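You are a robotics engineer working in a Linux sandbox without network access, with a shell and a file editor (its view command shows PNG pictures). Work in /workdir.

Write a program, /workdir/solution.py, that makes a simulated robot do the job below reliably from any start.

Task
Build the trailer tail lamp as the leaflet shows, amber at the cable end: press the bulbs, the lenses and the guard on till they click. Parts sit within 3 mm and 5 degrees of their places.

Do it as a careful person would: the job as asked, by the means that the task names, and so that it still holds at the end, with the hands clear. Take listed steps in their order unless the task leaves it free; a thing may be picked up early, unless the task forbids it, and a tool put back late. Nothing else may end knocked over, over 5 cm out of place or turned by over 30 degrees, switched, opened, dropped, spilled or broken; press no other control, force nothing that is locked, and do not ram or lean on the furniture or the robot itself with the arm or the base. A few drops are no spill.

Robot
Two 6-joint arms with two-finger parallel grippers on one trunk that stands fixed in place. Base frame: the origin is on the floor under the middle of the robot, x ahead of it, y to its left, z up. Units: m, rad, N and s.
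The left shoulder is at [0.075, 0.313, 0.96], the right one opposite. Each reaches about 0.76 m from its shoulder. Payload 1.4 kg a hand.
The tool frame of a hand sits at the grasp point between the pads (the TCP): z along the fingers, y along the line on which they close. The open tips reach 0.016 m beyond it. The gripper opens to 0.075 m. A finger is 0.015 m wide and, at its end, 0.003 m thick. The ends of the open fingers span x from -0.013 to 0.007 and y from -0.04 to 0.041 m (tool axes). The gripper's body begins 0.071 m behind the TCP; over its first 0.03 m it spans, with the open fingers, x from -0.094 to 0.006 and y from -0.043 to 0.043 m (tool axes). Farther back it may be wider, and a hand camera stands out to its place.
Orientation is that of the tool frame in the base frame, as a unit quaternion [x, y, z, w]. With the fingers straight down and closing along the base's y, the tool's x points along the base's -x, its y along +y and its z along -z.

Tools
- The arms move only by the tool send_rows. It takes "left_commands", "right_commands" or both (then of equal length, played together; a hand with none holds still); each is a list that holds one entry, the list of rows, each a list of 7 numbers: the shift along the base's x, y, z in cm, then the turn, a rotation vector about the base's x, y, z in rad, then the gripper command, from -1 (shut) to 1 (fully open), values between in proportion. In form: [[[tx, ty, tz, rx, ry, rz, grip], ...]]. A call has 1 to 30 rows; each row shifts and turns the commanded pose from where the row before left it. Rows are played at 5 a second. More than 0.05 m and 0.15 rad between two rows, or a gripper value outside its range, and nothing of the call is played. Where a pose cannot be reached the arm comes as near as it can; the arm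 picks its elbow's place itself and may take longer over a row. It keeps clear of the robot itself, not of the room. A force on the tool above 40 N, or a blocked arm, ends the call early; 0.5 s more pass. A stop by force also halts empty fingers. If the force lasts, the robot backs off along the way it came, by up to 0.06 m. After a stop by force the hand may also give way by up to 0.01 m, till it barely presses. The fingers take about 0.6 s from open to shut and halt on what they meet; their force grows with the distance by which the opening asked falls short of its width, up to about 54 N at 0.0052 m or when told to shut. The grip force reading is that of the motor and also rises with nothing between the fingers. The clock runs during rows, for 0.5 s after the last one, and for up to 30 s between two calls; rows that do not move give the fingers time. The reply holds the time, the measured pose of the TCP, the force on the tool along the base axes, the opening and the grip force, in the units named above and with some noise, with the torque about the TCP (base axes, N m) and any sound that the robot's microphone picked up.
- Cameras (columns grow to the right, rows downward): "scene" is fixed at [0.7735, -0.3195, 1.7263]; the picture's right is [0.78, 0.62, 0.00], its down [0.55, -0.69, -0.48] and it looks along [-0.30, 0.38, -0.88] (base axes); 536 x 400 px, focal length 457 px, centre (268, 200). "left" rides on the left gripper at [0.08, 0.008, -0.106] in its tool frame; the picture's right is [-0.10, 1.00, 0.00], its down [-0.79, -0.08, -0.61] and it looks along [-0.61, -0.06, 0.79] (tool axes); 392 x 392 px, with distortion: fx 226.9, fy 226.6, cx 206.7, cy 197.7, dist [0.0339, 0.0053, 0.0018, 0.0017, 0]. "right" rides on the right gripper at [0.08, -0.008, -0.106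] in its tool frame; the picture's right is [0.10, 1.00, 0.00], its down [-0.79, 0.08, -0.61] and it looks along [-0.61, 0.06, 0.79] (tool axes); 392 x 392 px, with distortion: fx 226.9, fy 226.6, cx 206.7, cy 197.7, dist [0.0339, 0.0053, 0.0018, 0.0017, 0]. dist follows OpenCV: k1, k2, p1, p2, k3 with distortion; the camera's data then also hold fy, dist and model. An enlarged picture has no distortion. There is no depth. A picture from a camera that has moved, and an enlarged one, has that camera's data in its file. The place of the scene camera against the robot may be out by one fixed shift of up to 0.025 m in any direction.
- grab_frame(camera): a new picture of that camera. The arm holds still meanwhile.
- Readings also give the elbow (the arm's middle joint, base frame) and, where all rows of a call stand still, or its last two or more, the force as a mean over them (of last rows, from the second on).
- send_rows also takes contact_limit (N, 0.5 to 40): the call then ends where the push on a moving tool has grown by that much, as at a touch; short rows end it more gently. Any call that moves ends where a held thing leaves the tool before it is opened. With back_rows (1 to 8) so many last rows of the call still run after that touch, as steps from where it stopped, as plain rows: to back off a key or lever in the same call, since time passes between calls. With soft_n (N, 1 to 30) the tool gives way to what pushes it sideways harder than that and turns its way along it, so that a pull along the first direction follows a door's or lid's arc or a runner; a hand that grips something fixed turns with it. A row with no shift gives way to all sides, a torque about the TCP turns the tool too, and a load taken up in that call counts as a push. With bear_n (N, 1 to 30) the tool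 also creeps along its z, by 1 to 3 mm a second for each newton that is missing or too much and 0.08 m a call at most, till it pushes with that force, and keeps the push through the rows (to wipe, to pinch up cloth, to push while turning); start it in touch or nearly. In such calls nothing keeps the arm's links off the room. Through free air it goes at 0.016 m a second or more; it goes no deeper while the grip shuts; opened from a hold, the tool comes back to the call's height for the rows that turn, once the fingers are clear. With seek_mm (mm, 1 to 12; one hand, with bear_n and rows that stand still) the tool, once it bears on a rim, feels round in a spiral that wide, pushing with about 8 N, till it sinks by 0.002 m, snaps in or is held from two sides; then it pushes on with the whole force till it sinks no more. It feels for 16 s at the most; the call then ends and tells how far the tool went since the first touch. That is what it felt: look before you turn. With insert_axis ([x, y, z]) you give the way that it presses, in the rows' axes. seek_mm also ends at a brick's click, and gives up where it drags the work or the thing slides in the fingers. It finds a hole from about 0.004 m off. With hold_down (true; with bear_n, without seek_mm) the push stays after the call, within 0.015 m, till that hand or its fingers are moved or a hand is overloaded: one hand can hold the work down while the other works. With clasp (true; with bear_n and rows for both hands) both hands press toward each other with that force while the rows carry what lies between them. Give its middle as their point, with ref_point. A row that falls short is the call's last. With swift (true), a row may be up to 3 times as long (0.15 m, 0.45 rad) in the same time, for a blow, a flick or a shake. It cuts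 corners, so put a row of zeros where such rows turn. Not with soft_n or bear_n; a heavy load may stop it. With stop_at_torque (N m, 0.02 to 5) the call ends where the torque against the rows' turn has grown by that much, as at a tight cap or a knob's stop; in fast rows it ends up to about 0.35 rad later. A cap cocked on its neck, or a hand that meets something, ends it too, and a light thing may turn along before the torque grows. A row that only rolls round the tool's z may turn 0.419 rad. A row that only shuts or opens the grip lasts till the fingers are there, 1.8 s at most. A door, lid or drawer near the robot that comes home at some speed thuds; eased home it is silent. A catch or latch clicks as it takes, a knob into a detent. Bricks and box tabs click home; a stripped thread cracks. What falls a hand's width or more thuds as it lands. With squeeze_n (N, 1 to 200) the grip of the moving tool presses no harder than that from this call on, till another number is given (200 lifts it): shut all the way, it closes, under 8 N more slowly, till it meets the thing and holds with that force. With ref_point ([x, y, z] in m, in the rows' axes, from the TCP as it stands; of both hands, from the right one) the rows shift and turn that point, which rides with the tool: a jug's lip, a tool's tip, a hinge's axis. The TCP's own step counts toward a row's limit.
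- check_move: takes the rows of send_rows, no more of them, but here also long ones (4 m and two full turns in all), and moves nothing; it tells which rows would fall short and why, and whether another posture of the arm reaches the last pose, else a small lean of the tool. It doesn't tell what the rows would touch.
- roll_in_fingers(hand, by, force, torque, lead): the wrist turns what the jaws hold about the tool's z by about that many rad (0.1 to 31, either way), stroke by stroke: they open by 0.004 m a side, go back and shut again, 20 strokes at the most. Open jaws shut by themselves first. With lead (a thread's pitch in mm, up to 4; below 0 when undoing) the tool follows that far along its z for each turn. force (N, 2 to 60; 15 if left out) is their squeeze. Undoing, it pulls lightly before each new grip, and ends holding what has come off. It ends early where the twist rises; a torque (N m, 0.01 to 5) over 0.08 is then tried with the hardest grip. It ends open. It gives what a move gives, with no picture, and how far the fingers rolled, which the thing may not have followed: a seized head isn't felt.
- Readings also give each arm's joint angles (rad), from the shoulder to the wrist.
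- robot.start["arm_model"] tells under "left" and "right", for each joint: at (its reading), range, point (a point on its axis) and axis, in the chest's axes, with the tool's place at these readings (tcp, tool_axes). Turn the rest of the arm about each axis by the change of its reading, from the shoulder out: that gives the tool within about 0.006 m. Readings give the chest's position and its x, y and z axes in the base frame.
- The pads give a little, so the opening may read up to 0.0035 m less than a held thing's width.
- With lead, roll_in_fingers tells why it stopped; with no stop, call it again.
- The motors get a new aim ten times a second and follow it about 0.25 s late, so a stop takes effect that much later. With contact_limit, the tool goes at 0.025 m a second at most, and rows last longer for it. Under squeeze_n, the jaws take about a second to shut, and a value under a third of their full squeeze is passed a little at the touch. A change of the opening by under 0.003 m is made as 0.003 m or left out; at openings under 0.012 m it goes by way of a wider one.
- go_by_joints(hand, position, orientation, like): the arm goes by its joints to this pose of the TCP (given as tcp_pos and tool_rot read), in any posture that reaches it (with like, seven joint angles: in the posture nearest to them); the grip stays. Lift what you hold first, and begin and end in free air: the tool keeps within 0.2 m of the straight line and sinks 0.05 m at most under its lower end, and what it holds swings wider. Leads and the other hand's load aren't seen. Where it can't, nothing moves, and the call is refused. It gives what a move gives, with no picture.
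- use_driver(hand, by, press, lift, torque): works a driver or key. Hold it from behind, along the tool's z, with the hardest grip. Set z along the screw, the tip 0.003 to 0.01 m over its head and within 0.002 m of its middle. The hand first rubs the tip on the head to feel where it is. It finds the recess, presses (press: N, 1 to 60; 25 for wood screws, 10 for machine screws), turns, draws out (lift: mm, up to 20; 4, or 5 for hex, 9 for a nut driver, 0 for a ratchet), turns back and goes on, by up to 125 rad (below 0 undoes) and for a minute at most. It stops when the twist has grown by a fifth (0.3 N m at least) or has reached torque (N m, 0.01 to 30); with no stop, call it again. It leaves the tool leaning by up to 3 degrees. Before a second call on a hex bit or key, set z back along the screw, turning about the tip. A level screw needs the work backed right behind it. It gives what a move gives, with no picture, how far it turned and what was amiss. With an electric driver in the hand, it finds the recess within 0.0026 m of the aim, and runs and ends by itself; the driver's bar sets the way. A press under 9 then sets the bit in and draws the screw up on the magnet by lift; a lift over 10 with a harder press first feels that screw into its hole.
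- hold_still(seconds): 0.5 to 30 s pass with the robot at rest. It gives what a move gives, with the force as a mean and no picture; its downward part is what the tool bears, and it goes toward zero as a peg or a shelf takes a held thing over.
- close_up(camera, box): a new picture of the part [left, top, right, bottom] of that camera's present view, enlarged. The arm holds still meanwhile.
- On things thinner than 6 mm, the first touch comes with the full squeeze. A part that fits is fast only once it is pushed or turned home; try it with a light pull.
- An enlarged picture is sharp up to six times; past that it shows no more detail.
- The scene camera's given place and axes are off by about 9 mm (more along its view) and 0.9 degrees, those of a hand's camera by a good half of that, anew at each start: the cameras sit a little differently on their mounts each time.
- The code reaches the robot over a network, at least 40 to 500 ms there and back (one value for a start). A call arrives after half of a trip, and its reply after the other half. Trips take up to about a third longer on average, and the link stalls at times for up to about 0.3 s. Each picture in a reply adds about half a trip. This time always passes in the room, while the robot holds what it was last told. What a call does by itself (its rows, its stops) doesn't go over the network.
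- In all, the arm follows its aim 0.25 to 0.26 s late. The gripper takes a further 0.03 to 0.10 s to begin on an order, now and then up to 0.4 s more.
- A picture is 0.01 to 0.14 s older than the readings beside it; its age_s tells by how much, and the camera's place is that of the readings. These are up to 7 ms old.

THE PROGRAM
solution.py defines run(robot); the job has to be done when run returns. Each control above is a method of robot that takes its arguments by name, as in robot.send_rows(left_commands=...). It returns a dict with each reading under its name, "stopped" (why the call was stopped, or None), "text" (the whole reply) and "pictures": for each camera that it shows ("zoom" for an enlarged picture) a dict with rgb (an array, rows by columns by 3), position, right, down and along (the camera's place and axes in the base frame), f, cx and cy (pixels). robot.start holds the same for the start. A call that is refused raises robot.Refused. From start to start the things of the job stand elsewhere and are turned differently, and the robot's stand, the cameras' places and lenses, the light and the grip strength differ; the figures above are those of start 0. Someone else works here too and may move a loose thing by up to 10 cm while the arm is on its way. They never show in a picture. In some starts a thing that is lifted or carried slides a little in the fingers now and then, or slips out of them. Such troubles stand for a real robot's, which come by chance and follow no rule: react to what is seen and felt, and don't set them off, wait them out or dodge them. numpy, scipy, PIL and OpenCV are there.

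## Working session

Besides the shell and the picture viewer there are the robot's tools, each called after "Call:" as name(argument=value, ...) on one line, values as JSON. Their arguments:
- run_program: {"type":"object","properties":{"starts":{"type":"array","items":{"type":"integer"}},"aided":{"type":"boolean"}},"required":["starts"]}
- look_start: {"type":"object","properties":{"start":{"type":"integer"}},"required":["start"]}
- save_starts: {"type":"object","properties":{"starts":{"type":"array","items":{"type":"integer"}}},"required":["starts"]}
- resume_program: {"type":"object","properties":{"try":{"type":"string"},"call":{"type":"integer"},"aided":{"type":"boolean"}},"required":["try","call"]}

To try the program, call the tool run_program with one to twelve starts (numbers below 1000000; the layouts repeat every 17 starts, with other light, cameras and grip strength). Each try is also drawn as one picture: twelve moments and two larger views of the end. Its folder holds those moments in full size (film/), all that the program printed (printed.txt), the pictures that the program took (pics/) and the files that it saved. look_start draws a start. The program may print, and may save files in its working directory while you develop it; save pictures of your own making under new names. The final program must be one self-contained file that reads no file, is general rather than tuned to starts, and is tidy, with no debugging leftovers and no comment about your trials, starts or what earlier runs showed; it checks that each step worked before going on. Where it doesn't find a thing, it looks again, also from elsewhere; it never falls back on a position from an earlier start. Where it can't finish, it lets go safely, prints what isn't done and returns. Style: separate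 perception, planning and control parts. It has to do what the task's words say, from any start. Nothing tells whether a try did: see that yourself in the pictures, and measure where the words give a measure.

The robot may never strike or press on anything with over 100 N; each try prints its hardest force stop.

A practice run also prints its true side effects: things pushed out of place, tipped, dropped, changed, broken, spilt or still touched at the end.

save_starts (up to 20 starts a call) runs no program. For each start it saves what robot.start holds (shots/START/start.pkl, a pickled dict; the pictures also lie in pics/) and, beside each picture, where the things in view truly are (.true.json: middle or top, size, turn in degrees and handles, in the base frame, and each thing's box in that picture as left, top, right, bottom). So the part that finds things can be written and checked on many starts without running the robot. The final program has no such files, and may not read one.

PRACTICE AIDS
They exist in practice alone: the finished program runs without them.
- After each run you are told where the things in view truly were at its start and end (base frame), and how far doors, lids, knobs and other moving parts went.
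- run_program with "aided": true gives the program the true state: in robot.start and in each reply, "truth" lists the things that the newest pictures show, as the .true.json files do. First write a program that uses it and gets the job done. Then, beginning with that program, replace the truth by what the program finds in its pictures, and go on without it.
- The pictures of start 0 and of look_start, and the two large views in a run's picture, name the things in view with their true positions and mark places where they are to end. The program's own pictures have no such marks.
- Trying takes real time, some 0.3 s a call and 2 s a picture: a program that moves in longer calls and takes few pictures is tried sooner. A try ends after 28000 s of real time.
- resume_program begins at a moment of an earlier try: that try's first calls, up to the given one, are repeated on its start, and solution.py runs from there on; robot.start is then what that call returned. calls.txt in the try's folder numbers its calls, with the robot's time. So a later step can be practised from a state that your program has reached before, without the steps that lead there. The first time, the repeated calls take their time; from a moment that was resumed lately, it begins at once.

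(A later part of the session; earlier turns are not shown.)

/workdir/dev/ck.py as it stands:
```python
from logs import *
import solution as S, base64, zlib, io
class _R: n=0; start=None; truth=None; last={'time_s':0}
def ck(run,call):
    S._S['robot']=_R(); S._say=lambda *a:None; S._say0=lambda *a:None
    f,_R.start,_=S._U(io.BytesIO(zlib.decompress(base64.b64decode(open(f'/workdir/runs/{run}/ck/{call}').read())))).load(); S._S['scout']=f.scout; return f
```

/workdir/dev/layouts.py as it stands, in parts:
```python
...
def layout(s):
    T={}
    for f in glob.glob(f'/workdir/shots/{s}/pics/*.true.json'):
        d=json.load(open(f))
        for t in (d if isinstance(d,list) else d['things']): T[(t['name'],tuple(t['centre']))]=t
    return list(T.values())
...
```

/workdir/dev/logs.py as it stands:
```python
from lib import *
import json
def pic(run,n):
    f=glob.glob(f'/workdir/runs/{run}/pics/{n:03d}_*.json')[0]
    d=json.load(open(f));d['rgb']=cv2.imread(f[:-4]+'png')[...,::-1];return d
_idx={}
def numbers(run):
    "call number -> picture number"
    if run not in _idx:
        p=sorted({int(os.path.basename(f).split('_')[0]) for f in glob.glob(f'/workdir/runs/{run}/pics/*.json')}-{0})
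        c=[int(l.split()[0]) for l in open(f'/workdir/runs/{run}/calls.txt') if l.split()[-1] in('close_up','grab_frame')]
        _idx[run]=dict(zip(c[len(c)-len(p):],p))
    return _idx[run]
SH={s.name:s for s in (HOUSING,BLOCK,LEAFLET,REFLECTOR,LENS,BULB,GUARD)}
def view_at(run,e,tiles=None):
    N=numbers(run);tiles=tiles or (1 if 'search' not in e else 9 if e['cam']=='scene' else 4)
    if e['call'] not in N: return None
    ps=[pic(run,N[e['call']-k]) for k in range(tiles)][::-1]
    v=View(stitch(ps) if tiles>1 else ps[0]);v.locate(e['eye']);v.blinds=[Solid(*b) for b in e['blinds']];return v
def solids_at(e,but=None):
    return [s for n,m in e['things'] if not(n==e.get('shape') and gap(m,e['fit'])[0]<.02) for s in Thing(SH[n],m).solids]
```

```bash
cd /workdir && cat src/p4a_room.py && cat src/p5c_fitter.py && cat src/p6_job.py
```

```text
# ======================================================================================================
# Planning, 1: room for the hand
# ======================================================================================================

TALLEST_PART = 0.062
RISE = 0.055    # the hand comes and goes straight up and down by this much, and looks from there


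class Relief:
    """The height of whatever stands on the bench, on a grid."""
    STEP, CORNER, CELLS = 0.002, np.array([0.0, -1.0]), np.array([550, 1000])

    def __init__(self, solids):
        self.maps = {0: np.full(self.CELLS[::-1], BENCH_Z, np.float32)}
        for solid in solids:
            cells = self.cells(solid.points)
            low, high = cells.min(0), cells.max(0) + 1
            covered = cv2.fillConvexPoly(np.zeros((high - low)[::-1], np.uint8), cv2.convexHull(cells - low), 1)
            rows, columns = np.nonzero(covered)
            places = (np.c_[columns, rows] + low) * self.STEP + self.CORNER
            roof = solid.planes[solid.planes[:, 2] > 0.05]
            top = (-(places @ roof[:, :2].T + roof[:, 3]) / roof[:, 2]).min(1)
            np.maximum.at(self.maps[0], (rows + low[1], columns + low[0]), top)

    def cells(self, points):
        return np.clip((points[..., :2] - self.CORNER) / self.STEP + 0.5, 0, self.CELLS - 1).astype(np.int32)

    def headroom(self, points, margin):
        """How far the lowest of each set of points is above all that stands within margin of it."""
        steps = round(margin / self.STEP)
        if steps not in self.maps:
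            square = cv2.dilate(self.maps[0], np.ones((3, 3), np.uint8), iterations=(steps + 1) // 2)
            self.maps[steps] = cv2.dilate(square, cv2.getStructuringElement(cv2.MORPH_CROSS, (3, 3)), iterations=steps // 2)
        cells = self.cells(points)
        return (points[..., 2] - self.maps[steps][cells[..., 1], cells[..., 0]]).min(-1)


def finger_points(width, depths):
    """Points on the edges of both fingers, in the tool frame, for each of a stack of openings."""
    z, back, thick = FINGER[::-1].T
    half = np.asarray(width)[..., None, None] / 2
    edges = np.array([(x, side * y, depth, side) for depth in depths for side in (-1, 1)
                      for x in np.linspace(np.interp(depth, z, back), FINGER_FRONT, 3)
                      for y in (-0.005 if depth > 0 else 0, np.interp(depth, z, thick))])
    return edges[:, :3] + half * edges[:, 3:] * (0, 1, 0)


def finger_ends(tcp, width):
    return apply(tcp, finger_points(width, (0.016, 0.008, 0, -0.01, -0.02, -0.03)))


BODY_POINTS = np.array([*itertools.product(np.linspace(-0.098, 0.007, 5), np.linspace(-0.047, 0.047, 4), [-0.064]),
                        *PALM.points, (0.03, 0, -0.116), (0.055, 0, -0.116),
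                        *((x, y, z) for x, z in ((0.091, -0.1), (0.107, -0.12), (0.087, -0.135)) for y in (-0.021, 0, 0.021))])


def hand_body(tcp, width):
    return np.concatenate([apply(tcp, BODY_POINTS), apply(tcp, finger_points(width, (-0.041, -0.054)))], -2)


def arm_headroom(relief, model, q, margin):
    """The headroom of the forearm and of the wrist's motors, taken as balls."""
    joints, axes, _ = skeleton(model.side, q + model.offsets(q))
    balls = np.stack([joints[..., 2:4, :].mean(-2), joints[..., 3, :], joints[..., 4, :],
                      joints[..., 4, :] - 0.07 * axes[..., 4, :]], -2)
    return relief.headroom(apply(model.foot, balls), 0.044 + margin) - 0.048


def trunk_room(model, q, width):
    """How much more than needed the hand is off the robot's trunk: as the robot reckons it, and truly."""
    rooms = []
    for tcp, needed in ((forward(model.side, q), 0.019), (forward(model.side, q + model.offsets(q)), 0.01)):
        points = np.concatenate([hand_body(tcp, width), apply(tcp, finger_points(width, (0.016, -0.01)))], -2)
        rooms += [solid.distance(points).min(-1) - needed for solid in TRUNK]
    return np.min(rooms, axis=0)


def lifted(model, tcp, height):
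    """The pose this high on the way up from a working pose. Close to the trunk, that way bends away from it."""
    slant = np.interp((inverse(model.foot) @ tcp)[..., 0, 3], (0.205, 0.23), (0.8, 0))
    return shifted(tcp, np.multiply.outer(height, UP) + np.multiply.outer(slant * np.maximum(0, height - 0.012), (1, 0, 0)))


def working_cost(relief, model, tcp, width):
    """How awkward each of a stack of working poses is; infinite if the hand does not fit or reach."""
    midway = lifted(model, tcp, 0.025)
    q, raised = model.joints(tcp), model.joints(lifted(model, tcp, RISE))
    room = np.minimum(joint_room(q), joint_room(raised) + 0.02)
    swerve = np.abs((midway - tcp)[:, 0, 3] * tcp[:, 0, 1])
    cost = 2 * np.maximum(0, 1 - room / 0.35) ** 2 + 2 * np.maximum(0, 1 - q[:, 2]) + 200 * swerve
    cost = np.where((room > 0.04) & (swerve < 0.006), cost, np.inf)
    left = np.nonzero(cost < np.inf)[0]
    ends, body = finger_ends(tcp[left], width[left]), hand_body(tcp[left], width[left])
    tightness, clear = np.full(len(left), np.inf), np.arange(len(left))
    for margin, price in ((0.002, 2.5), (0.004, 1.0), (0.006, 0.4), (0.01, 0.0)):
        clear = clear[(relief.headroom(ends[clear], margin) > 0.002) & (relief.headroom(body[clear], 2 * margin) > 1.5 * margin)]
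        tightness[clear] = price
    cost[left] += tightness
    left = left[tightness < np.inf]
    room = np.min([*(trunk_room(model, each, width[left]) for each in (q[left], model.joints(midway[left]), raised[left])),
                   arm_headroom(relief, model, q[left], 0.012)], axis=0)
    fits = (room > 0) & (relief.headroom(finger_ends(midway[left], width[left]), 0.002) > 0.002)
    sight = np.linspace(model.camera(raised[left])[:, :3, 3], tcp[left, :3, 3], 12, axis=1)[:, :8]
    cost[left] += np.where(fits, np.maximum(0, 1.5 - room / 0.015) + 3 * (relief.headroom(sight, 0.006) < 0), np.inf)
    return cost


def travel_room(relief, model, q, width, load, margin=0.02):
    """The headroom at each of a stack of postures: over the relief, and also over any part that it may lack."""
    tcp = model.tcp(q)
    points = np.concatenate([hand_body(tcp, width), apply(tcp, np.r_[finger_points(width, (0.016, -0.01)), load])], -2)
    room = np.minimum(relief.headroom(points, margin), arm_headroom(relief, model, q, margin))
    return room, np.minimum(room, points[..., 2].min(-1) - BENCH_Z - TALLEST_PART)


def joint_distance(a, b):
    return np.abs((a - b) * (1.6, 1.4, 1.2, 1, 1, 0.8)).max(-1)


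def ladder(model, q, width):
    """Postures that lead away from q: straight up as far as that goes, then drawn in. Also how many are straight."""
    raised = model.joints(lifted(model, model.tcp(q), np.arange(0.02, 0.15, 0.02)))
    fine = (joint_room(raised) > 0.015) & (trunk_room(model, np.nan_to_num(raised), width) > 0.007)
    rungs = np.r_[[q], raised[np.cumprod(fine) > 0]]
    drawn_in = np.r_[q[0], PARKED[model.side][1:]]
    return np.r_[rungs, np.linspace(rungs[-1], drawn_in, 4)[1:]], len(rungs)


def route(relief, model, start, goal, width, load):
    """Joint waypoints from start to goal that keep well above the relief; None if there are none.

    load: the points of what is held, in the tool frame.
    """
    def price(a, b):
        q = np.moveaxis(np.linspace(*np.broadcast_arrays(a, b), 20), 0, -2)
        room, safe_room = np.min(travel_room(relief, model, q, width, load), axis=-1)
        tightest = np.minimum(room, trunk_room(model, q, width).min(-1) - 0.007)
        return joint_distance(a, b) + 150 * np.maximum(0, 0.025 - safe_room) + 2000 * np.maximum(0, -tightest)

    ladders = []
    for end in (start, goal):
        rungs, straight = ladder(model, end, width)
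        steps = np.r_[joint_distance(rungs[:straight - 1], rungs[1:straight]), price(rungs[straight - 1:-1], rungs[straight:])]
        ladders.append((rungs, np.r_[0, np.cumsum(steps)]))
    (up, up_price), (down, down_price) = ladders
    total = up_price[:, None] + price(up[:, None], down[None]) + down_price
    i, j = np.unravel_index(total.argmin(), total.shape)
    return [*up[1:i + 1], *down[j::-1]] if total[i, j] < 25 else None


def viewpoints(relief, model, point, distances):
    """Postures from which the hand's camera has a point in the free part of its picture."""
    rots = hand_rot(circle(24)[:, None], np.linspace(-0.4, 0.8, 7)).reshape(-1, 3, 3)
    eyes = point - np.multiply.outer(distances, turned(rots @ model.mount[:3, :3], unit(np.array([0, -0.35, 1]))))
    q = model.joints(pose(rots, eyes - turned(rots, model.mount[:3, 3]))).reshape(-1, 6)
    q = q[joint_room(q) > 0.1]
    return q[(travel_room(relief, model, q, FULL_OPENING, NO_LOAD, 0.04)[1] > 0.04) & (trunk_room(model, q, FULL_OPENING) > 0.022)]


def clearness(camera, points, solids):
    """How well a hand's camera sees each point, from 0 to 1. The hand itself fills the lower part of its picture."""
    x, y, z = apply(inverse(camera), points).T
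    inside = np.clip(np.min([0.75 * z - np.abs(x), 0.78 * z + y, -0.08 * z - y], axis=0) / 0.03, 0, 1)
    for solid in solids:
        inside[solid.hides(points, camera[:3, 3])] = 0
    return inside * np.minimum(1, 0.36 * (camera[2, 3] - points[:, 2]) / (x * x + y * y + z * z)) ** 2



# ======================================================================================================
# Control, 3: handling the parts
# ======================================================================================================

class Fitter:
    """Brings one part after the other to its seat. Each step ends early if what it sees calls for a new plan."""
    MOST_STEPS, MOST_REPEATS = 50, 10
    NUDGES = (0, 0, 0.0012, -0.0012, 0.0022, -0.0022)   # of the aim, towards the camera's side, after each refusal
    APPROACH = 0.028        # the height above a grip at which the hand is lined up

    def __init__(self, scout):
        self.scout, self.bench, self.planner = scout, scout.bench, scout.planner
        self.move = None        # the last one begun
        self.placed = None      # the part that is on its seat but not yet known to be home
        self.clicks = 0         # how many had been heard when it went in
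        self.refusals = 0       # how often the present part would not go in
        self.replans = 0        # how often a plan was given up since the fingers last shut or opened

    @property
    def carrier(self):
        return next((arm for arm in self.scout.arms.values() if arm.load), None)

    def fit(self, shape, colour, x):
        """Fits a part at x along the housing; tells whether it is home."""
        method, setbacks, doubts, self.refusals = METHODS[shape], Counter(), 0, 0
        seat, release = pose(at=(x, 0, method.seat)), pose(at=(x, 0, method.release))
        for _ in range(self.MOST_STEPS):
            try:
                arm = self.carrier
                if arm and (arm.load.part.shape, arm.load.part.colour) != (shape, colour):
                    self.set_aside(arm)
                elif arm:
                    self.deliver(arm, seat, release)
                elif self.placed is None:
                    self.fetch(shape, colour, release)
                    doubts = 0
                elif doubts >= 2:
                    self.take_back()
                else:
                    home = self.press(seat) if method.presses else self.inspect(seat)
                    if home:
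                        self.placed = None
                        return True
                    doubts += home is not None
            except Setback as setback:
                self.recover(setback)
                setbacks[str(setback)] += 1
                if max(setbacks.values()) >= self.MOST_REPEATS:
                    break
        return False

    def recover(self, setback):
        print("Setback:", setback)
        arm = self.carrier
        if arm and arm.width < arm.load.hold.width - 0.004 and (arm.load.part.shape is not BULB or arm.width < 0.019):
            arm.load.part.pose = arm.tcp @ inverse(arm.load.tcp)
            self.bench.lose(arm.load.part)
            arm.load = None
            arm.open(FULL_OPENING / 2)
        elif self.move:
            self.planner.failures.append((self.move.side, self.move.tcp))
            for part in self.bench.parts_near(self.move.tcp[:3, 3], 0.17) if isinstance(setback, Blocked) else []:
                self.bench.lose(part)
        self.move = None

    def strayed(self, planned, found, distance, angle):
        """Whether a pose is too far from its plan. The more plans were given up, the more is put up with."""
        too_far = np.greater(gap(planned, found), np.multiply((distance, angle), max(1, self.replans / 2))).any()
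        self.replans += too_far
        return too_far

    def hover(self, move):
        """Takes the move's arm to its place above the work; None if it had to be calibrated instead."""
        arm = self.scout.arms[move.side]
        if not arm.model.ready:
            return self.scout.calibrate(arm)
        self.move = move
        self.scout.travel(arm, arm.model.joints(lifted(arm.model, move.tcp, RISE)))
        if self.scout.guard_has_moved(arm):
            self.move = None
            raise Setback("the guard has been moved")
        return arm

    def fetch(self, shape, colour, release):
        """Takes a part of this kind; or, if none can be had as it stands, does something about that."""
        bench, planner = self.bench, self.planner
        shapes = [part.shape for part in bench.lost]
        if not bench.stock(shape, colour) or shape in shapes:
            self.scout.hunt([shape, BLOCK] if shape is BULB else [shape])
        if bench.searches < 8:
            self.scout.hunt(shapes + [BLOCK] * (BULB in shapes), most_looks=6)
        parts = bench.stock(shape, colour)
        choice = planner.fetch(parts, bench.housing.pose @ release) if parts else None
        dragging = shape is LENS and (choice is None or choice[1].cost > Planner.RELAY + 2) and planner.drag(parts)
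        if dragging:
            return self.drag(*dragging)
        choice = choice or planner.clear_away(parts)
        if choice is None:
            for part in parts:
                bench.lose(part, refuted=True)
            raise Setback(f"no {shape.name} for this place can be taken")
        part, move = choice
        arm = self.hover(move)
        if arm:
            arm.open(move.hold.opening)
            tcp = self.line_up(arm, part, move, 0.001)
            if tcp is not None:
                self.grasp(arm, part, move.hold, tcp)

    def line_up(self, arm, part, move, tolerance):
        """Brings the hand above a part, by eye. Gives its working pose; None if the plan no longer fits."""
        planned, aim = part.pose, None
        for _ in range(4):
            if self.scout.is_hidden(arm, part):
                break
            seen = self.scout.look_at(arm, part)
            if seen is None or seen.colour != part.colour:
                return self.bench.lose(part, refuted=seen is None)
            part.pose = at_rest(part.shape, seen.pose)
            if self.strayed(planned, part.pose, 0.006, 0.12):
                return None
            tcp = seen.pose @ inverse(planned) @ move.tcp
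            if aim is not None and gap(tcp, aim)[0] < 1.5 * tolerance:
                return tcp
            aim = tcp
            arm.settle(aim, self.APPROACH, FINGERTIPS, tolerance)
        if aim is None:
            raise Setback(f"the {part.shape.name} is hidden from this side")
        return aim

    def drag(self, lens, move, shift):
        arm = self.hover(move)
        if arm:
            arm.shut(40)
            tcp = self.line_up(arm, lens, move, 0.0025)
            if tcp is not None:
                arm.glide(tcp, self.APPROACH, -0.003, step=0.003)
                arm.drag(tcp, shift)
                arm.glide(shifted(tcp, shift), 0, RISE)
                lens.pose, self.replans = shifted(lens.pose, 0.75 * shift), 0

    def grasp(self, arm, part, held, tcp):
        method, self.replans = METHODS[part.shape], 0
        sideways, above = arm.lower(tcp, self.APPROACH, 0, FINGERTIPS)
        if sideways < 0.003 and above < 0.003:
            arm.send([shifted(arm.command, 0.004 * UP)])
            arm.shut(6 if part.shape is BULB and held not in method.holds else method.squeeze)
            if (0.02 if part.shape is BULB else held.width - 0.004) < arm.width < held.width + 0.003:
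                self.bench.loose.remove(part)
                arm.load = Load(part, held, held.tcp @ inverse(tcp) @ arm.tcp, held in method.holds)
            else:
                arm.open(held.opening)
        arm.glide(tcp, 0.004, RISE)
        if arm.load is None:
            raise (Blocked if above > 0.008 else Setback)(f"the fingers missed the {part.shape.name}")
        self.scout.look_in_hand(arm)

    def deliver(self, arm, seat, release):
        load, goal = arm.load, self.bench.housing.pose @ release
        if arm.width < 0.003:
            raise Setback(f"the {load.part.shape.name} is no longer in the hand")
        put = self.planner.put(arm.side, load.part, load.hold, goal)
        if not load.firm or put.cost > Planner.RELAY + 2:
            relay = self.planner.lay_down(arm.side, load.part, load.hold, goal)
            if relay:
                return self.lay_down(relay)
        if put.cost < np.inf and load.refusals < 4:
            return self.insert(put, seat)
        self.set_aside(arm)

    def set_aside(self, arm):
        move = self.planner.set_aside(arm.side, arm.load.part, arm.load.hold)
        if move is None:
            raise Setback(f"there is no place to put the {arm.load.part.shape.name}")
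        self.lay_down(move)

    def let_go(self, arm, tcp, may_lift=False):
        """Opens the hand and takes it up from a working pose. Fingers that are too low could open against a rim."""
        arm.relax()
        height = 0.0
        while may_lift and height < 0.02 and arm.miss(tcp, FINGERTIPS)[1] < -0.001:
            arm.glide(tcp, height, height + 0.003)
            height += 0.003
        arm.open(arm.load.hold.opening if arm.miss(tcp, FINGERTIPS)[1] > -0.0025 else arm.width + 0.005)
        arm.load, self.replans = None, 0
        arm.glide(tcp, max(height, 0.004), RISE)

    def lay_down(self, move):
        arm = self.hover(move)
        self.scout.look_in_hand(arm)
        part, tcp = arm.load.part, move.part @ arm.load.tcp
        if self.strayed(move.tcp, tcp, 0.006, 0.2):
            return
        arm.settle(tcp, 0.015, FINGERTIPS, 0.002)
        if arm.lower(tcp, 0.015, -0.001, FINGERTIPS)[1] > 0.01:
            arm.glide(tcp, 0.004, RISE)
            raise Blocked(f"the place for the {part.shape.name} is taken")
        part.pose = at_rest(part.shape, move.part)
        self.bench.loose.append(part)
        self.let_go(arm, tcp)

    def insert(self, move, seat):
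        place = inverse(self.bench.housing.pose) @ move.part
        arm = self.hover(move)
        housing = self.scout.look_at_housing(arm)
        if housing is None:
            return
        load, shape, aim = arm.load, arm.load.part.shape, None
        method, nudge = METHODS[shape], self.NUDGES[self.refusals % len(self.NUDGES)]
        goal = shifted(housing @ place, nudge * unit(move.tcp[:3, 0] * (1, 1, 0)))
        entry = method.entry - method.release
        for _ in range(3):
            self.scout.look_in_hand(arm)
            tcp, feet = goal @ load.tcp, apply(inverse(load.tcp), shape.feet)
            if self.strayed(move.tcp, tcp, 0.01, 0.2):
                return
            if aim is not None and np.abs(apply(aim, feet) - apply(tcp, feet))[:, :2].max() < 0.0012:
                break
            aim = tcp
            arm.settle(tcp, entry, feet, 0.0012 if shape is GUARD else 0.0007)
        self.clicks = self.heard()
        entered = arm.lower(aim, entry, 0, apply(inverse(aim) @ goal, shape.feet), 0.003)[1] < 0.0025
        if entered:
            self.scout.look_in_hand(arm)
            entered = arm.miss(goal @ load.tcp, apply(inverse(load.tcp), shape.feet))[0] < 0.005
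        if not entered and self.heard() == self.clicks:
            self.refusals, load.refusals, load.measured = self.refusals + 1, load.refusals + 1, False
            arm.glide(aim, 0, RISE)
            raise Setback(f"the {shape.name} did not go into its seat")
        self.placed, load.part.pose = load.part, self.bench.housing.pose @ seat
        self.bench.fitted.append((load.part, seat))
        self.let_go(arm, aim, may_lift=self.heard() == self.clicks)

    def heard(self):
        return sum(arm.clicks for arm in self.scout.arms.values())

    def inspect(self, seat):
        """Whether the placed part is seen to sit on its seat; None if the housing had to be found anew."""
        arm = self.scout.arms[self.move.side] if self.move else next(a for a in self.scout.arms.values() if a.model.ready)
        housing = self.scout.look_at_housing(arm)
        if housing is None:
            return None
        seen = self.scout.look_at(arm, self.placed, 0.008)
        return seen is not None and gap(seen.pose, housing @ seat)[0] < 0.005

    def press(self, seat):
        """Presses on the placed part with shut fingers. Whether it clicked; None if nothing was pressed."""
        if self.heard() > self.clicks:
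            return True
        move = self.planner.press(self.placed)
        if move is None:
            raise Setback(f"no hand can press the {self.placed.shape.name}")
        place = inverse(self.bench.housing.pose) @ move.tcp
        arm = self.hover(move)
        housing = arm and self.scout.look_at_housing(arm)
        if housing is None:
            return None
        tcp = housing @ place
        arm.shut(40)
        arm.settle(tcp, 0.014, FINGERTIPS, 0.0008)
        arm.glide(tcp, 0.014, -0.003, step=0.003)
        arm.push(tcp, apply(inverse(move.hold.tcp), UP * self.placed.shape.solids[-1].high[2]))
        arm.glide(tcp, 0, RISE, step=0.008)
        return self.heard() > self.clicks

    def take_back(self):
        """Counts a part that will not go home as loose again, to be taken and put anew."""
        self.bench.fitted.pop()
        self.bench.loose.append(self.placed)
        self.placed = None

    def finish(self):
        """Lays down what is still held and takes both hands clear."""
        for _ in range(4):
            if self.carrier:
                self.set_aside(self.carrier)
        for arm in self.scout.arms.values():
            self.scout.park(arm)


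# ======================================================================================================
# The job
# ======================================================================================================

# The leaflet's steps, each with its parts' colours and places from the cable end on.
STEPS = [(REFLECTOR, [("", x) for x in Housing.WELLS]),
         (BULB, list(zip(("amber", "clear", "clear", "clear"), Housing.WELLS))),
         (LENS, list(zip(("amber", "red", "red", "clear"), Housing.WELLS))),
         (GUARD, [("", 0.0)])]


def persist(step, tries=3):
    """Takes a step till it meets no setback; tells whether it came to that."""
    for _ in range(tries):
        try:
            step()
            return True
        except Setback as setback:
            print("Setback:", setback)
    return False


def run(robot):
    scout = Scout(robot)
    fitter = Fitter(scout)
    to_do = [(shape, colour, x) for shape, parts in STEPS for colour, x in parts]
    if persist(scout.survey):
        for arm in sorted(scout.arms.values(), key=lambda arm: flat_distance(ARM_FOOT[arm.side], scout.bench.housing.middle)):
            persist(lambda: scout.calibrate(arm), tries=2)
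        persist(lambda: scout.hunt([shape for shape, _ in STOCK]))
        while to_do and fitter.fit(*to_do[0]):
            to_do.pop(0)
    persist(fitter.finish)
    if to_do:
        print("Not done:", ", ".join(f"{colour} {shape.name}".strip() for shape, colour, _ in to_do))
    else:
        print("The lamp is built.")
```

```bash
cd /workdir && cat src/p3c_parts.py && cd dev && OMP_NUM_THREADS=1 python3 t59.py
```

```text
def lying(height, tilt, count):
    """The poses of a round part on its side, with its origin at this height."""
    return pose(rot_z(circle(count)) @ rot_y(-tilt), UP * height)


def upside_down(height):
    return pose(rot_y(np.pi), [UP * height])


class Reflector(Shape):
    """Its origin is in the middle of its foot."""
    name, middle, size = "reflector", (0, 0, 0.011), 0.026
    RADIUS, HEIGHT = 0.023, 0.022
    least_quality = 0.5
    solids = [Solid.round([(RADIUS, 0), (RADIUS, HEIGHT)])]
    plans = [Rim(0.022, HEIGHT), Plan.spot(RADIUS, 0.016, METAL)]
    falls = (upside_down(HEIGHT), lying(RADIUS, np.pi / 2, 24))

    def outline(self, eye):
        hole, rim, foot = ring(0.0114, 0.001, 24), ring(self.RADIUS, self.HEIGHT, 48), ring(self.RADIUS, 0, 32)
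        sides = silhouette([(self.RADIUS, 0), (self.RADIUS, self.HEIGHT)], eye, 0.002)
        sides = sides[(np.abs(sides[:, 5]) > 0.9) & (abs(unit(eye)[2]) < 0.55)]
        if eye[2] < 0:
            return np.r_[foot, hole, facing(rim, eye), sides]
        if eye[2] < self.HEIGHT + 0.003:
            return np.r_[facing(foot, eye), facing(rim, eye), sides]
        through = hole[:, :3] + (eye - hole[:, :3]) * self.HEIGHT / eye[2]
        return np.r_[rim, ring(0.0211, self.HEIGHT, 48), facing(foot, eye), hole[np.hypot(*through.T[:2]) < 0.02], sides]


class Lens(Shape):
    """Its origin is in the middle of its foot."""
    name, middle, size = "lens", (0, 0, 0.023), 0.036
    RADIUS, HEIGHT = 0.028, 0.046
    PROFILE = [(0.028, 0), (0.028, 0.0296), (0.0269, 0.0344), (0.0238, 0.0402), (0.0179, 0.046)]
    contrast = 0.015
    solids = [Solid.round(PROFILE)]
    plans = [Plan.spot(0.03, 0.024, colour) for colour in (ORANGE, PAPER)]
    falls = (upside_down(HEIGHT), lying(RADIUS, np.pi / 2, 24))

    def outline(self, eye):
        end = ring(*self.PROFILE[-1], 32) if eye[2] > self.HEIGHT else facing(ring(*self.PROFILE[0], 32), eye)
        return np.r_[silhouette(self.PROFILE, eye, 0.002), end]

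    def edge_doubt(self, points):
        return 0.0003


class Bulb(Shape):
    """Its origin is in the middle of its globe; z runs from the cap to the crown."""
    name, middle, size = "bulb", (0, 0, 0), 0.029
    RADIUS, FOOT, NECK, LEAN = 0.012, -0.028, -0.0108, np.radians(79)
    CAP = [(0.0035, FOOT), (0.00725, -0.0249), (0.00725, NECK)]
    GLOBE = [(0.00725, NECK), (0.0114, -0.0032), (0.012, 0.001), (0.0112, 0.0063), (0.008, 0.0103), (0.004, 0.012)]
    height_doubt, least_quality, feet = 0.0005, 0.62, ((0, 0, FOOT),)
    solids = [Solid.round(CAP), Solid.round(GLOBE)]
    plans = [Plan.spot(0.012, 0.021, colour) for colour in (ORANGE, PAPER)]
    rests = (pose(at=UP * (Block.HOLE_FLOOR - FOOT)), *lying(RADIUS, LEAN, 24))
    falls = (lying(RADIUS, np.radians(112), 24), lying(RADIUS, np.radians(135), 24))    # with the cap up on an edge

    def outline(self, eye):
        """The cap is also seen through the glass."""
        globe, collar = silhouette(self.GLOBE, eye, 0.001), facing(ring(*self.CAP[-1], 32), eye, 0.3)
        return np.r_[unhidden(globe[globe[:, 2] > self.NECK + 0.001], self.solids[:1], eye),
                     silhouette(self.CAP, eye, 0.0008), unhidden(collar, self.solids[1:], eye)]

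    def edge_doubt(self, points):
        return 0.0004 * (points[:, 2] > self.NECK + 0.0005)


class Guard(Shape):
    """Its origin is on the bench under its middle; x runs along it."""
    name, middle, size = "guard", (0, 0, 0.057), 0.16
    HEIGHT, END = 0.062, 0.146
    feet = ((-END, 0, 0), (END, 0, 0))
    yaws, guesses, least_quality = circle(120)[:60], 4, 0.66
    solids = ([Solid.box((x - 0.0025, x + 0.0025), (-0.022, 0.022), (0, 0.062)) for x in (-0.146, 0.146)]
              + [Solid.box((-0.146, 0.146), (s * 0.019, s * 0.022), (0.052, 0.062)) for s in (-1, 1)]
              + [Solid.box((x - 0.003, x + 0.003), (-0.019, 0.019), (0.052, 0.062)) for x in (-0.068, 0, 0.068)])
    bulk = [Solid.box((x, x + 0.033), (-0.022, 0.022), (0, 0.062)) for x in np.linspace(-0.1485, 0.1155, 9)]
    plans = [Plan((0.16, 0.036), HEIGHT - 0.003, 0.0025,
                  [((-0.146, 0.146), (y - 0.002, y + 0.002), METAL) for y in (-0.0205, 0.0205)]
                  + [((x - 0.003, x + 0.003), (-0.022, 0.022), METAL) for x in (-0.146, -0.068, 0, 0.068, 0.146)])]

    def outline(self, eye):
        top = self.HEIGHT - 0.0003
        edges = [line((-0.143, y, top), (0.143, y, top), 36) for y in (-0.022, -0.019, 0.019, 0.022)]
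        edges += [line((x + dx, -0.019, top), (x + dx, 0.019, top), 8) for x in (-0.068, 0, 0.068) for dx in (-0.003, 0.003)]
        for x in (-self.END, self.END):
            near = x + 0.0025 * np.sign(eye[0] - x)
            edges += [line((x + dx, -0.022, top), (x + dx, 0.022, top), 8) for dx in (-0.0025, 0.0025)]
            edges += [line((near, y, 0), (near, y, 0.052), 6) for y in (-0.022, 0.022)]
            edges.append(line((near, -0.022, 0), (near, 0.022, 0), 6))
        return unhidden(np.concatenate(edges), self.solids, eye)


HOUSING, BLOCK, LEAFLET = Housing(), Block(), Leaflet()
REFLECTOR, LENS, BULB, GUARD = Reflector(), Lens(), Bulb(), Guard()

[ 0.618 -0.1    0.74 ] 84.94135703326779 [ 0.496 -0.169  0.74 ] [[-0.098  0.995 -0.     0.766]
 [-0.995 -0.098  0.    -0.149]
 [ 0.     0.     1.     0.74 ]
 [ 0.     0.     0.     1.   ]]
left take [[inf inf inf inf inf inf inf inf]] put [[inf inf inf inf inf inf inf inf]]
right take [[inf inf inf inf inf  0. inf inf]] put [[inf inf  0.  0. inf inf  0.  0.]]
30 -5 [0.34 1.35 0.38 1.   0.21 0.37] room 0.04 -1.0 ends 0.05 body 0.04 arm 0.117
40 -5 [0.36 1.07 1.01 0.49 0.28 0.35] room 0.67 0.57 ends 0.05 body 0.017 arm 0.106
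50 -5 [0.38 0.97 1.3  0.13 0.36 0.31] room 0.96 0.91 ends 0.05 body -0.007 arm 0.091
58 -5 [ 0.4   0.95  1.47 -0.15  0.41  0.27] room 1.11 1.1 ends 0.051 body -0.027 arm 0.074
put
-10 178 [ 0.29  0.63  1.67  0.75  0.05 -2.84] room -0.78 -0.78 ends [np.float64(0.0047), np.float64(0.0025), np.float64(0.0025)] body 0.06 arm 0.129
0 -1 [ 0.22  1.13  0.72  1.37 -0.01  0.24] room 0.17 -0.12 ends [np.float64(0.0039), np.float64(0.0025), np.float64(0.0025)] body 0.059 arm 0.137
0 178 [ 0.26  0.76  1.41  1.05 -0.01 -2.86] room -0.8 -0.8 ends [np.float64(0.004), np.float64(0.0025), np.float64(0.0025)] body 0.059 arm 0.137
10 -1 [0.24 0.89 1.15 1.01 0.04 0.25] room 0.53 0.34 ends [np.float64(0.0049), np.float64(0.0029), np.float64(0.0022)] body 0.058 arm 0.143
10 178 [ 0.25  0.93  1.08  1.38 -0.06 -2.88] room -0.82 -0.82 ends [np.float64(0.0049), np.float64(0.0027), np.float64(0.0022)] body 0.058 arm 0.131
20 -1 [0.25 0.72 1.46 0.7  0.09 0.26] room 0.84 0.66 ends [np.float64(0.0046), np.float64(0.0022), np.float64(0.002)] body 0.061 arm 0.143
20 178 [ 0.23  1.22  0.54  1.8  -0.1  -2.91] room -0.85 -1.0 ends [np.float64(0.0042), np.float64(0.002), np.float64(0.002)] body 0.061 arm 0.143
30 -1 [0.27 0.6  1.72 0.39 0.15 0.26] room 1.14 0.95 ends [np.float64(0.0034), np.float64(0.0015), np.float64(0.0015)] body 0.066 arm 0.137
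40 -1 [0.3  0.52 1.93 0.09 0.21 0.25] room 1.12 1.2 ends [np.float64(0.0031), np.float64(0.0017), np.float64(0.0017)] body 0.065 arm 0.133
50 -1 [ 0.32  0.49  2.12 -0.23  0.27  0.22] room 0.94 1.01 ends [np.float64(0.0035), np.float64(0.0023), np.float64(0.0023)] body 0.062 arm 0.159
58 -1 [ 0.34  0.51  2.24 -0.51  0.31  0.19] room 0.82 0.87 ends [np.float64(0.0044), np.float64(0.0025), np.float64(0.0025)] body 0.04 arm 0.144
```

```bash
cd /workdir && cat src/p3d_bench.py && cat dev/layouts.py dev/lib.py dev/ck.py; ls dev | tr '\n' ' '
```

```text
# ======================================================================================================
# Perception, 3: finding the things on the bench
# ======================================================================================================

# How many there are of each kind and colour; each kind is sought before those that it may hide.
STOCK = {(LEAFLET, ""): 1, (GUARD, ""): 1, (LENS, "amber"): 1, (LENS, "red"): 2, (LENS, "clear"): 1,
         (REFLECTOR, ""): 4, (BLOCK, ""): 1, (BULB, "amber"): 1, (BULB, "clear"): 3}
SEARCH_GRID = np.array([*itertools.product(np.arange(0.18, 0.83, 0.04), np.arange(-0.76, 0.77, 0.04), [BENCH_Z + 0.02])])


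@dataclass(eq=False)
class Thing:
    shape: Shape
    pose: np.ndarray
    colour: str = ""
    quality: float = 0.0    # of the best fit so far
    detail: float = 0.0     # pixels per metre in the picture that gave its pose

    @property
    def middle(self):
        return apply(self.pose, self.shape.middle)

    @property
    def solids(self):
        return [solid.placed(self.pose) for solid in self.shape.solids]


def paint_at(view, points):
    """The median logarithms of red, green and blue at these points."""
    pixels = np.clip(np.round(view.project(points)).astype(int), 0, view.size - 1)
    return np.median(np.log(view.rgb[pixels[:, 1], pixels[:, 0]] + 20.0), axis=0)


def colour_of(view, shape, m):
    if shape not in (LENS, BULB):
        return ""
    points = apply(m, shape.middle + 0.55 * shape.RADIUS * CORNERS)
    if shape is BULB:   # its brass cap may stand before the glass, or shine through it
        points = np.r_[points, apply(m, 0.85 * shape.RADIUS * CORNERS)]
        points = points[~shape.solids[0].placed(m).hides(1.5 * points - 0.5 * view.eye, view.eye)]
    red, green, blue = paint_at(view, points)
    return "clear" if red - blue < 0.9 else "red" if green - blue < 0.35 * (red - blue) else "amber"


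def find_housing(view, centre, radius, mounted=(), hints=()):
    """The housing's best fit within radius of centre. Its blue cable tells which way round it lies.

    mounted: the bodies on it, in its own frame. hints: poses near which it is likely to be.
    """
    def tried(m, reach=0.015, swing=0.06):
        fit = best_fit(view, HOUSING, m @ pose(rot_z(np.arange(-swing, swing + 0.01, 0.03))), reach,
                       [0.03, 0.03, 0.02, 0.05, 0.05, 0.1], [solid.placed(m) for solid in mounted])
        cable = apply(fit.pose, HOUSING.CABLE)
        red, _, blue = paint_at(view, cable)
        fit.quality += 0.2 * (blue - red > 0.3 and view.shows(cable).all())
        return fit

    guesses = match_plan(view, HOUSING.plans[0], centre, radius, HOUSING.yaws, 5)
    fits = [tried(guess @ rest) for guess in guesses for rest in HOUSING.rests] + [tried(hint, 0.05, 0.3) for hint in hints]
    if fits:
        best = max(fits, key=lambda fit: fit.quality)
        fits += [tried(best.pose @ pose(at=(wells * np.diff(HOUSING.WELLS)[0], 0, 0))) for wells in range(-3, 4)]
    return max((fit for fit in fits if fit.quality > HOUSING.least_quality), key=lambda fit: fit.quality, default=None)


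def at_rest(shape, m):
    """The nearest pose in which a shape can lie still on the bench, unless it lies on something else."""
    rest = min(itertools.chain(shape.rests, *shape.falls), key=lambda rest: abs(rest[2, 2] - m[2, 2]))
    if m[2, 3] > BENCH_Z + rest[2, 3] + 0.012:
        return m
    axis = unit(m[:3, 2] * (1, 1, 0)) * np.hypot(*rest[:2, 2]) + UP * rest[2, 2]
    return pose(turn_between(m[:3, 2], axis) @ m[:3, :3], (*m[:2, 3], BENCH_Z + rest[2, 3]))


class Bench:
    """What is known of the things on the bench."""

    def __init__(self):
        self.housing = None
        self.loose = []     # also the leaflet and the block
        self.fitted = []    # parts on the housing, each with its pose in the housing's frame
        self.lost = []      # parts that are no longer where they were last known to be
        self.phantoms = []  # finds that a closer look did not bear out
        self.ground = []    # points at which things have been seen to lie
        self.looks = np.zeros(len(SEARCH_GRID))     # how well each place has been searched
        self.searches = 0   # since the last loss; the more there were, the likelier it is that the part has fallen over

    def stock(self, shape, colour=None):
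        return [thing for thing in self.loose if thing.shape is shape and colour in (None, thing.colour)]

    def wanted(self, shape, colour):
        return STOCK.get((shape, colour), 0) - sum((p.shape, p.colour) == (shape, colour) for p, _ in self.fitted)

    def missing(self):
        return [kind for kind in STOCK if len(self.stock(*kind)) < self.wanted(*kind)]

    def things(self, but=()):
        return [thing for thing in [self.housing, *self.loose, *(part for part, _ in self.fitted)] if thing not in but]

    def solids(self, but=()):
        return [solid for thing in self.things(but) for solid in thing.solids]

    def bulk(self, but=()):
        return [solid.placed(thing.pose) for thing in self.things(but) for solid in thing.shape.bulk]

    def parts_near(self, point, distance):
        return [thing for thing in self.loose if thing.shape not in (LEAFLET, BLOCK)
                and flat_distance(apply(thing.pose, thing.shape.points), point).min() < distance]

    def beyond_ground(self, points):
        """How far points are outside the part of the bench on which things have been seen to lie."""
        hull = ConvexHull([self.housing.middle[:2], *self.ground], qhull_options="QJ").equations
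        return (points[..., :2] @ hull[:, :2].T + hull[:, 2]).max(-1)

    def mounted(self):
        return [solid.placed(seat) for part, seat in self.fitted for solid in part.shape.solids]

    def move_housing(self, m):
        self.housing = Thing(HOUSING, on_bench(*m[:2, 3], heading(m[:3, 0])))
        for part, seat in self.fitted:
            part.pose = self.housing.pose @ seat

    def lose(self, part, refuted=False):
        """Notes that a part has to be found anew. The block is sought anew along with a bulb."""
        if refuted:
            self.phantoms.append(part)
        self.loose = [thing for thing in self.loose if thing is not part and (thing.shape, part.shape) != (BLOCK, BULB)]
        self.lost.append(part)
        self.looks[:] = self.searches = 0

    def search(self, view, centre, radius, robot_solids):
        """Takes in what a view shows, within radius of centre, of the kinds that are missing."""
        for shape in dict.fromkeys(shape for shape, _ in self.missing()):
            if shape is BULB and not self.stock(BLOCK):
                continue
            view.known_edges.clear()    # they take much memory
            solids = robot_solids + self.solids(but=self.stock(shape))
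            for plan in shape.plans:
                for guess in match_plan(view, plan, centre, radius, shape.yaws, shape.guesses, solids):
                    finds = [self.try_guess(view, shape, starts, solids, odds)
                             for starts, odds in self.rests_at(view, shape, guess, plan.height)]
                    self.take_in(view, max(finds, key=lambda find: find.quality))
        seen = (np.linalg.norm(SEARCH_GRID - centre, axis=1) < radius) & view.shows(SEARCH_GRID, self.solids())
        for offset in rot_z(circle(4)) @ (0.03, 0, 0):
            seen &= view.shows(SEARCH_GRID + offset, robot_solids, border=10)
        self.looks += seen * np.minimum(1, view.detail(SEARCH_GRID) / 900) ** 2
        self.searches += 1
        self.lost = [part for part in self.lost if any(shape is part.shape for shape, _ in self.missing())]

    def rests_at(self, view, shape, guess, height):
        """The ways in which a shape may lie where its plan was matched: stacks of poses, each with its odds."""
        def under_sight(rests):
            poses = guess @ np.array(rests)
            middles = apply(poses, shape.middle)
            return shifted(poses, view.at_height(view.project(guess[:3, 3] + UP * height), middles[:, 2:]) - middles)

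        if len(shape.yaws) > 1:
            return [(guess @ pose(rot_z(np.linspace(-0.02, 0.02, 9) / shape.size)), 1)]
        poses = under_sight(shape.rests)
        if shape is BULB:
            x, y, _ = apply(inverse(self.stock(BLOCK)[0].pose), poses[0, :3, 3])
            poses = poses[:1] if np.hypot(np.subtract(Block.HOLES, x), y).min() < 0.009 else poses[1:]
        falls = shape.falls if any(part.shape is shape for part in self.lost) else ()
        return [(poses, 1), *((under_sight(way), min(0.92, 0.76 + 0.04 * self.searches)) for way in falls)]

    def try_guess(self, view, shape, starts, solids, odds):
        fit = best_fit(view, shape, starts, 0.01 + 0.08 * shape.size, [0.02, 0.02, shape.height_doubt, 0.02, 0.02, 0.3], solids)
        found = Thing(shape, at_rest(shape, fit.pose), colour_of(view, shape, fit.pose), fit.quality * odds)
        found.detail = view.detail(found.middle)
        if any(other.shape is shape and other.pose[:3, 2] @ found.pose[:3, 2] > 0.8
               and np.linalg.norm(other.middle - found.middle) < 0.5 * shape.size for other in self.phantoms):
            found.quality *= 0.8
        if shape.size < 0.05 and any(solid.holds(found.middle, 0.3 * shape.size) for solid in solids):
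            found.quality *= 0.6
        return found

    def take_in(self, view, found):
        """Adds a find that is good enough, unless a better one of the same thing or enough of its kind are known."""
        shape, sight = found.shape, unit(found.middle - view.eye)
        if found.quality < shape.least_quality:
            return
        for known in self.stock(shape):
            if np.linalg.norm(np.cross(known.middle - found.middle, sight)) < 0.7 * shape.size:
                if found.detail * found.quality ** 2 > known.detail * known.quality ** 2:
                    self.loose[self.loose.index(known)] = found
                return
        self.loose.append(found)
        self.ground += list(apply(found.pose, shape.feet)[:, :2])
        rivals = self.stock(shape, found.colour)
        if len(rivals) > self.wanted(shape, found.colour):
            self.loose.remove(min(rivals, key=lambda thing: thing.quality))
import json,glob,numpy as np
def layout(s):
    T={}
    for f in glob.glob(f'/workdir/shots/{s}/pics/*.true.json'):
        d=json.load(open(f))
        for t in (d if isinstance(d,list) else d['things']): T[(t['name'],tuple(t['centre']))]=t
    return list(T.values())
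if __name__=='__main__':
  for s in range(17):
    L=layout(s);o=[]
    for n,k in (('housing','H'),('guard','G'),('reflector','R'),('bulb','B'),('lens','L')):
        o.append(k+' '+' '.join('%d,%d'%(round(t['centre'][0]*100),round(t['centre'][1]*100))+(('/%d'%t['yaw'] if t['tilt']>20 or k!='B' else '/up') if k in'HGB' else '') for t in L if n in t['name']))
    print(s,' | '.join(o))
import glob,pickle,sys,os,time
for _f in sorted(glob.glob('/workdir/src/p*.py')): exec(compile(open(_f).read(),_f,'exec'))
np.set_printoptions(precision=4,suppress=True,linewidth=170)
def thing(truth,name): return [t for t in truth if name in t['name']]
def true_housing(truth):
    h=thing(truth,'housing')[0];return on_bench(*h['centre'][:2],np.radians(h['yaw']))@pose(at=[.02,0,0])
def draw(view,shape,m,k=2,col=(0,255,0),im=None,solids=()):
    if im is None: im=cv2.resize((255*(view.rgb[...,::-1]/255.)**.8).astype(np.uint8),None,fx=k,fy=k,interpolation=cv2.INTER_CUBIC)
    if shape is not None:
        for u in outline_in(view,shape,m,solids)[1]: cv2.circle(im,tuple(np.round(((u+.5)*k-.5)*16).astype(int)),14,col,-1,cv2.LINE_AA,4)
    return im
sys.path.insert(0,'/workdir')
from mont import mont
def load(run): return pickle.load(open(f'/workdir/runs/{run}/log.pkl','rb'))
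def view_of(e):
    if e['cam']=='scene': return View(e['pic'])
    M=ArmModel(e['cam'],e['mount']);M.adopt(e['x'])
    return View(e['pic'],M,e['q'],[s.placed(inverse(M.mount)) for s in hand_solids(e['width'],.002)])
def nearest(truth,name,p): return min(thing(truth,name),key=lambda t:np.linalg.norm(np.array(t['centre'])-p))
def lying_bulb(c,az,tilt=np.radians(79)):
    "globe centre pose for a bulb with middle c whose cap points to az"
    R=rot_z(az)@rot_y(-tilt);return pose(R,np.array(c)+R[:,2]*.008)
def top_view(v,m,xs,ys,z,k=2000,gam=.7):
    X,Y=np.meshgrid(np.arange(*xs,1/k),np.arange(*ys,1/k));px=v.project(apply(m,np.stack([X,Y,z+0*X],-1))).astype(np.float32)
    im=cv2.remap(v.rgb[...,::-1].copy(),px[...,0],px[...,1],cv2.INTER_CUBIC);im=(255*(im/255.)**gam).astype(np.uint8)
    for x in np.arange(np.ceil(xs[0]*50),xs[1]*50)/50:
        for y in np.arange(np.ceil(ys[0]*50),ys[1]*50)/50: cv2.circle(im,(int((x-xs[0])*k),int((y-ys[0])*k)),1,(0,255,0) if abs(x)>1e-6 and abs(y)>1e-6 else (0,0,255),-1)
    return im
def survey_data(s):
    f=glob.glob(f'/workdir/runs/01[56]_start{s}/log.pkl')[0];d=pickle.load(open(f,'rb'))
    from layouts import layout
    d['layout']=layout(s%17);return d
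from logs import *
import solution as S, base64, zlib, io
class _R: n=0; start=None; truth=None; last={'time_s':0}
def ck(run,call):
    S._S['robot']=_R(); S._say=lambda *a:None; S._say0=lambda *a:None
    f,_R.start,_=S._U(io.BytesIO(zlib.decompress(base64.b64decode(open(f'/workdir/runs/{run}/ck/{call}').read())))).load(); S._S['scout']=f.scout; return f
__pycache__ ck.py core.py e1.py e2.py e3.py e4.py e5.py e6.py e7.py ed.py edge.py exp_drag.py exp_settle.py kin0.py layouts.py lib.py logs.py plot.py sh.py shapefit.py show.py sum.sh t1.py t10.py t11.py t12.py t13.py t14.py t15.py t16.py t17.py t18.py t19.py t2.py t20.py t21.py t22.py t23.py t24.py t25.py t3.py t30.py t31.py t32.py t33.py t34.py t35.py t36.py t37.py t38.py t4.py t40.py t41.py t42.py t43.py t44.py t45.py t46.py t5.py t50.py t51.py t52.py t53.py t54.py t55.py t56.py t57.py t58.py t59.py t6.py t7.py t8.py t9.py tr.sh trace.py xp.py 
```

```bash
cd /workdir/dev && python3 layouts.py | cut -d'|' -f1,2 && python3 - <<'E'
from layouts import *
for t in layout(13): print(t)
E
cat logs.py; sed -n 1,123p ../src/p2_kinematics.py | grep -n "class ArmModel" -A28
```

```text
0 H 45,15/-47 | G 54,21/143 
1 H 38,-26/-90 | G 50,-30/94 
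2 H 46,3/-39 | G 55,10/-45 
3 H 44,-33/-89 | G 54,-39/-88 
4 H 38,-28/-84 | G 52,-19/-80 
5 H 43,-26/-90 | G 58,-21/-112 
6 H 45,-28/-90 | G 58,-28/105 
7 H 38,-26/-90 | G 52,-32/80 
8 H 38,24/-90 | G 49,27/90 
9 H 45,9/-94 | G 57,10/-82 
10 H 39,-24/-89 | G 50,-29/-87 
11 H 39,-29/-85 | G 55,-32/-104 
12 H 39,9/-49 | G 49,14/-42 
13 H 50,-16/-92 | G 62,-12/-95 
14 H 46,10/-49 | G 56,18/-44 
15 H 41,7/144 | G 54,12/-48 
16 H 39,7/-48 | G 49,12/-50 
{'name': 'tail lamp housing', 'centre': [0.502, -0.165, 0.757], 'size': [0.36, 0.094, 0.034], 'yaw': -92.0, 'tilt': 0, 'foot_top_z': [0.74, 0.774], 'box': [-1, 211, 44, 253]}
{'name': 'reflector', 'centre': [0.687, 0.081, 0.751], 'size': [0.046, 0.046, 0.022], 'yaw': 10.0, 'tilt': 0, 'foot_top_z': [0.74, 0.762]}
{'name': 'reflector', 'centre': [0.508, 0.215, 0.751], 'size': [0.046, 0.046, 0.022], 'yaw': -64.0, 'tilt': 0, 'foot_top_z': [0.74, 0.762], 'box': [142, 208, 158, 233]}
{'name': 'reflector', 'centre': [0.52, 0.074, 0.751], 'size': [0.046, 0.046, 0.022], 'yaw': -139.0, 'tilt': 0, 'foot_top_z': [0.74, 0.762], 'box': [59, 220, 90, 245]}
{'name': 'reflector', 'centre': [0.608, 0.164, 0.751], 'size': [0.046, 0.046, 0.022], 'yaw': 148.0, 'tilt': 0, 'foot_top_z': [0.74, 0.762], 'box': [142, 248, 147, 266]}
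{'name': 'amber bulb', 'centre': [0.325, -0.207, 0.75], 'size': [0.024, 0.024, 0.04], 'yaw': -107.0, 'tilt': 79, 'foot_top_z': [0.732, 0.769]}
{'name': 'amber lens', 'centre': [0.394, -0.53, 0.763], 'size': [0.056, 0.056, 0.046], 'yaw': 136.0, 'tilt': 0, 'foot_top_z': [0.74, 0.786]}
{'name': 'clear bulb', 'centre': [0.402, -0.034, 0.75], 'size': [0.024, 0.024, 0.04], 'yaw': 100.0, 'tilt': 79, 'foot_top_z': [0.732, 0.769]}
{'name': 'red lens', 'centre': [0.507, -0.557, 0.763], 'size': [0.056, 0.056, 0.046], 'yaw': -176.0, 'tilt': 0, 'foot_top_z': [0.74, 0.786]}
{'name': 'clear bulb', 'centre': [0.414, -0.338, 0.75], 'size': [0.024, 0.024, 0.04], 'yaw': 91.0, 'tilt': 79, 'foot_top_z': [0.732, 0.769]}
{'name': 'red lens', 'centre': [0.493, -0.419, 0.763], 'size': [0.056, 0.056, 0.046], 'yaw': 110.0, 'tilt': 0, 'foot_top_z': [0.74, 0.786]}
{'name': 'clear bulb', 'centre': [0.365, -0.152, 0.765], 'size': [0.024, 0.024, 0.04], 'yaw': -90.0, 'tilt': 0, 'foot_top_z': [0.745, 0.785]}
{'name': 'white lens', 'centre': [0.694, -0.442, 0.763], 'size': [0.056, 0.056, 0.046], 'yaw': 26.0, 'tilt': 0, 'foot_top_z': [0.74, 0.786]}
{'name': 'stone guard', 'centre': [0.624, -0.117, 0.771], 'size': [0.297, 0.044, 0.062], 'yaw': -95.0, 'tilt': 0, 'foot_top_z': [0.74, 0.802], 'box': [-3, 283, 41, 300]}
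from lib import *
import json
def pic(run,n):
    f=glob.glob(f'/workdir/runs/{run}/pics/{n:03d}_*.json')[0]
    d=json.load(open(f));d['rgb']=cv2.imread(f[:-4]+'png')[...,::-1];return d
_idx={}
def numbers(run):
    "call number -> picture number"
    if run not in _idx:
        p=sorted({int(os.path.basename(f).split('_')[0]) for f in glob.glob(f'/workdir/runs/{run}/pics/*.json')}-{0})
        c=[int(l.split()[0]) for l in open(f'/workdir/runs/{run}/calls.txt') if l.split()[-1] in('close_up','grab_frame')]
        _idx[run]=dict(zip(c[len(c)-len(p):],p))
    return _idx[run]
SH={s.name:s for s in (HOUSING,BLOCK,LEAFLET,REFLECTOR,LENS,BULB,GUARD)}
def view_at(run,e,tiles=None):
    N=numbers(run);tiles=tiles or (1 if 'search' not in e else 9 if e['cam']=='scene' else 4)
    if e['call'] not in N: return None
    ps=[pic(run,N[e['call']-k]) for k in range(tiles)][::-1]
    v=View(stitch(ps) if tiles>1 else ps[0]);v.locate(e['eye']);v.blinds=[Solid(*b) for b in e['blinds']];return v
def solids_at(e,but=None):
    return [s for n,m in e['things'] if not(n==e.get('shape') and gap(m,e['fit'])[0]<.02) for s in Thing(SH[n],m).solids]
63:class ArmModel:
64-    """Maps joint readings to true poses; it learns from pictures of the housing."""
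65-
66-    # Expected sizes of: joint zeros (6), sag (3), the foot's pose (6), the camera's mount (6).
67-    SPREAD = np.r_[0.004, 0.015, 0.015, 0.05, 0.015, 0.06, [0.008] * 3,
68-                   [0.03] * 3, 0.012, 0.015, 0.03, [0.004] * 3, [0.006] * 3]
69-    # The shares of the upper arm, the forearm and the hand in the weight about each joint.
70-    LEVERS = np.array([[0, 0.5, 0, 0, 0, 0], [0, 0.4, 0.75, 0, 0, 0], [0, 0.1, 0.25, 1, 0, 0]])
71-
72-    def __init__(self, side, mount):
73-        self.side, self.given_mount = side, mount
74-        self.forget()
75-
76-    def forget(self):
77-        self.sightings, self.ready = [], False
78-        self.adopt(np.zeros(len(self.SPREAD)))
79-
80-    def adopt(self, x):
81-        self.x = x
82-        self.foot = pose(at=ARM_FOOT[self.side]) @ twist(x[9:15]) @ pose(at=-ARM_FOOT[self.side])
83-        self.mount = self.given_mount @ twist(x[15:21])
84-
85-    def share_trunk(self, other):
86-        """Takes the trunk's place from the other arm's model."""
87-        moved = untwist(pose(at=-ARM_FOOT[self.side]) @ other.foot @ pose(at=ARM_FOOT[self.side]))
88-        self.adopt(np.r_[self.x[:9], moved, self.x[15:]])
89-
90-    def offsets(self, q):
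91-        return self.x[:6] + np.sin(link_pitches(q)) @ self.LEVERS * np.r_[0, self.x[6:9], 0, 0]
```

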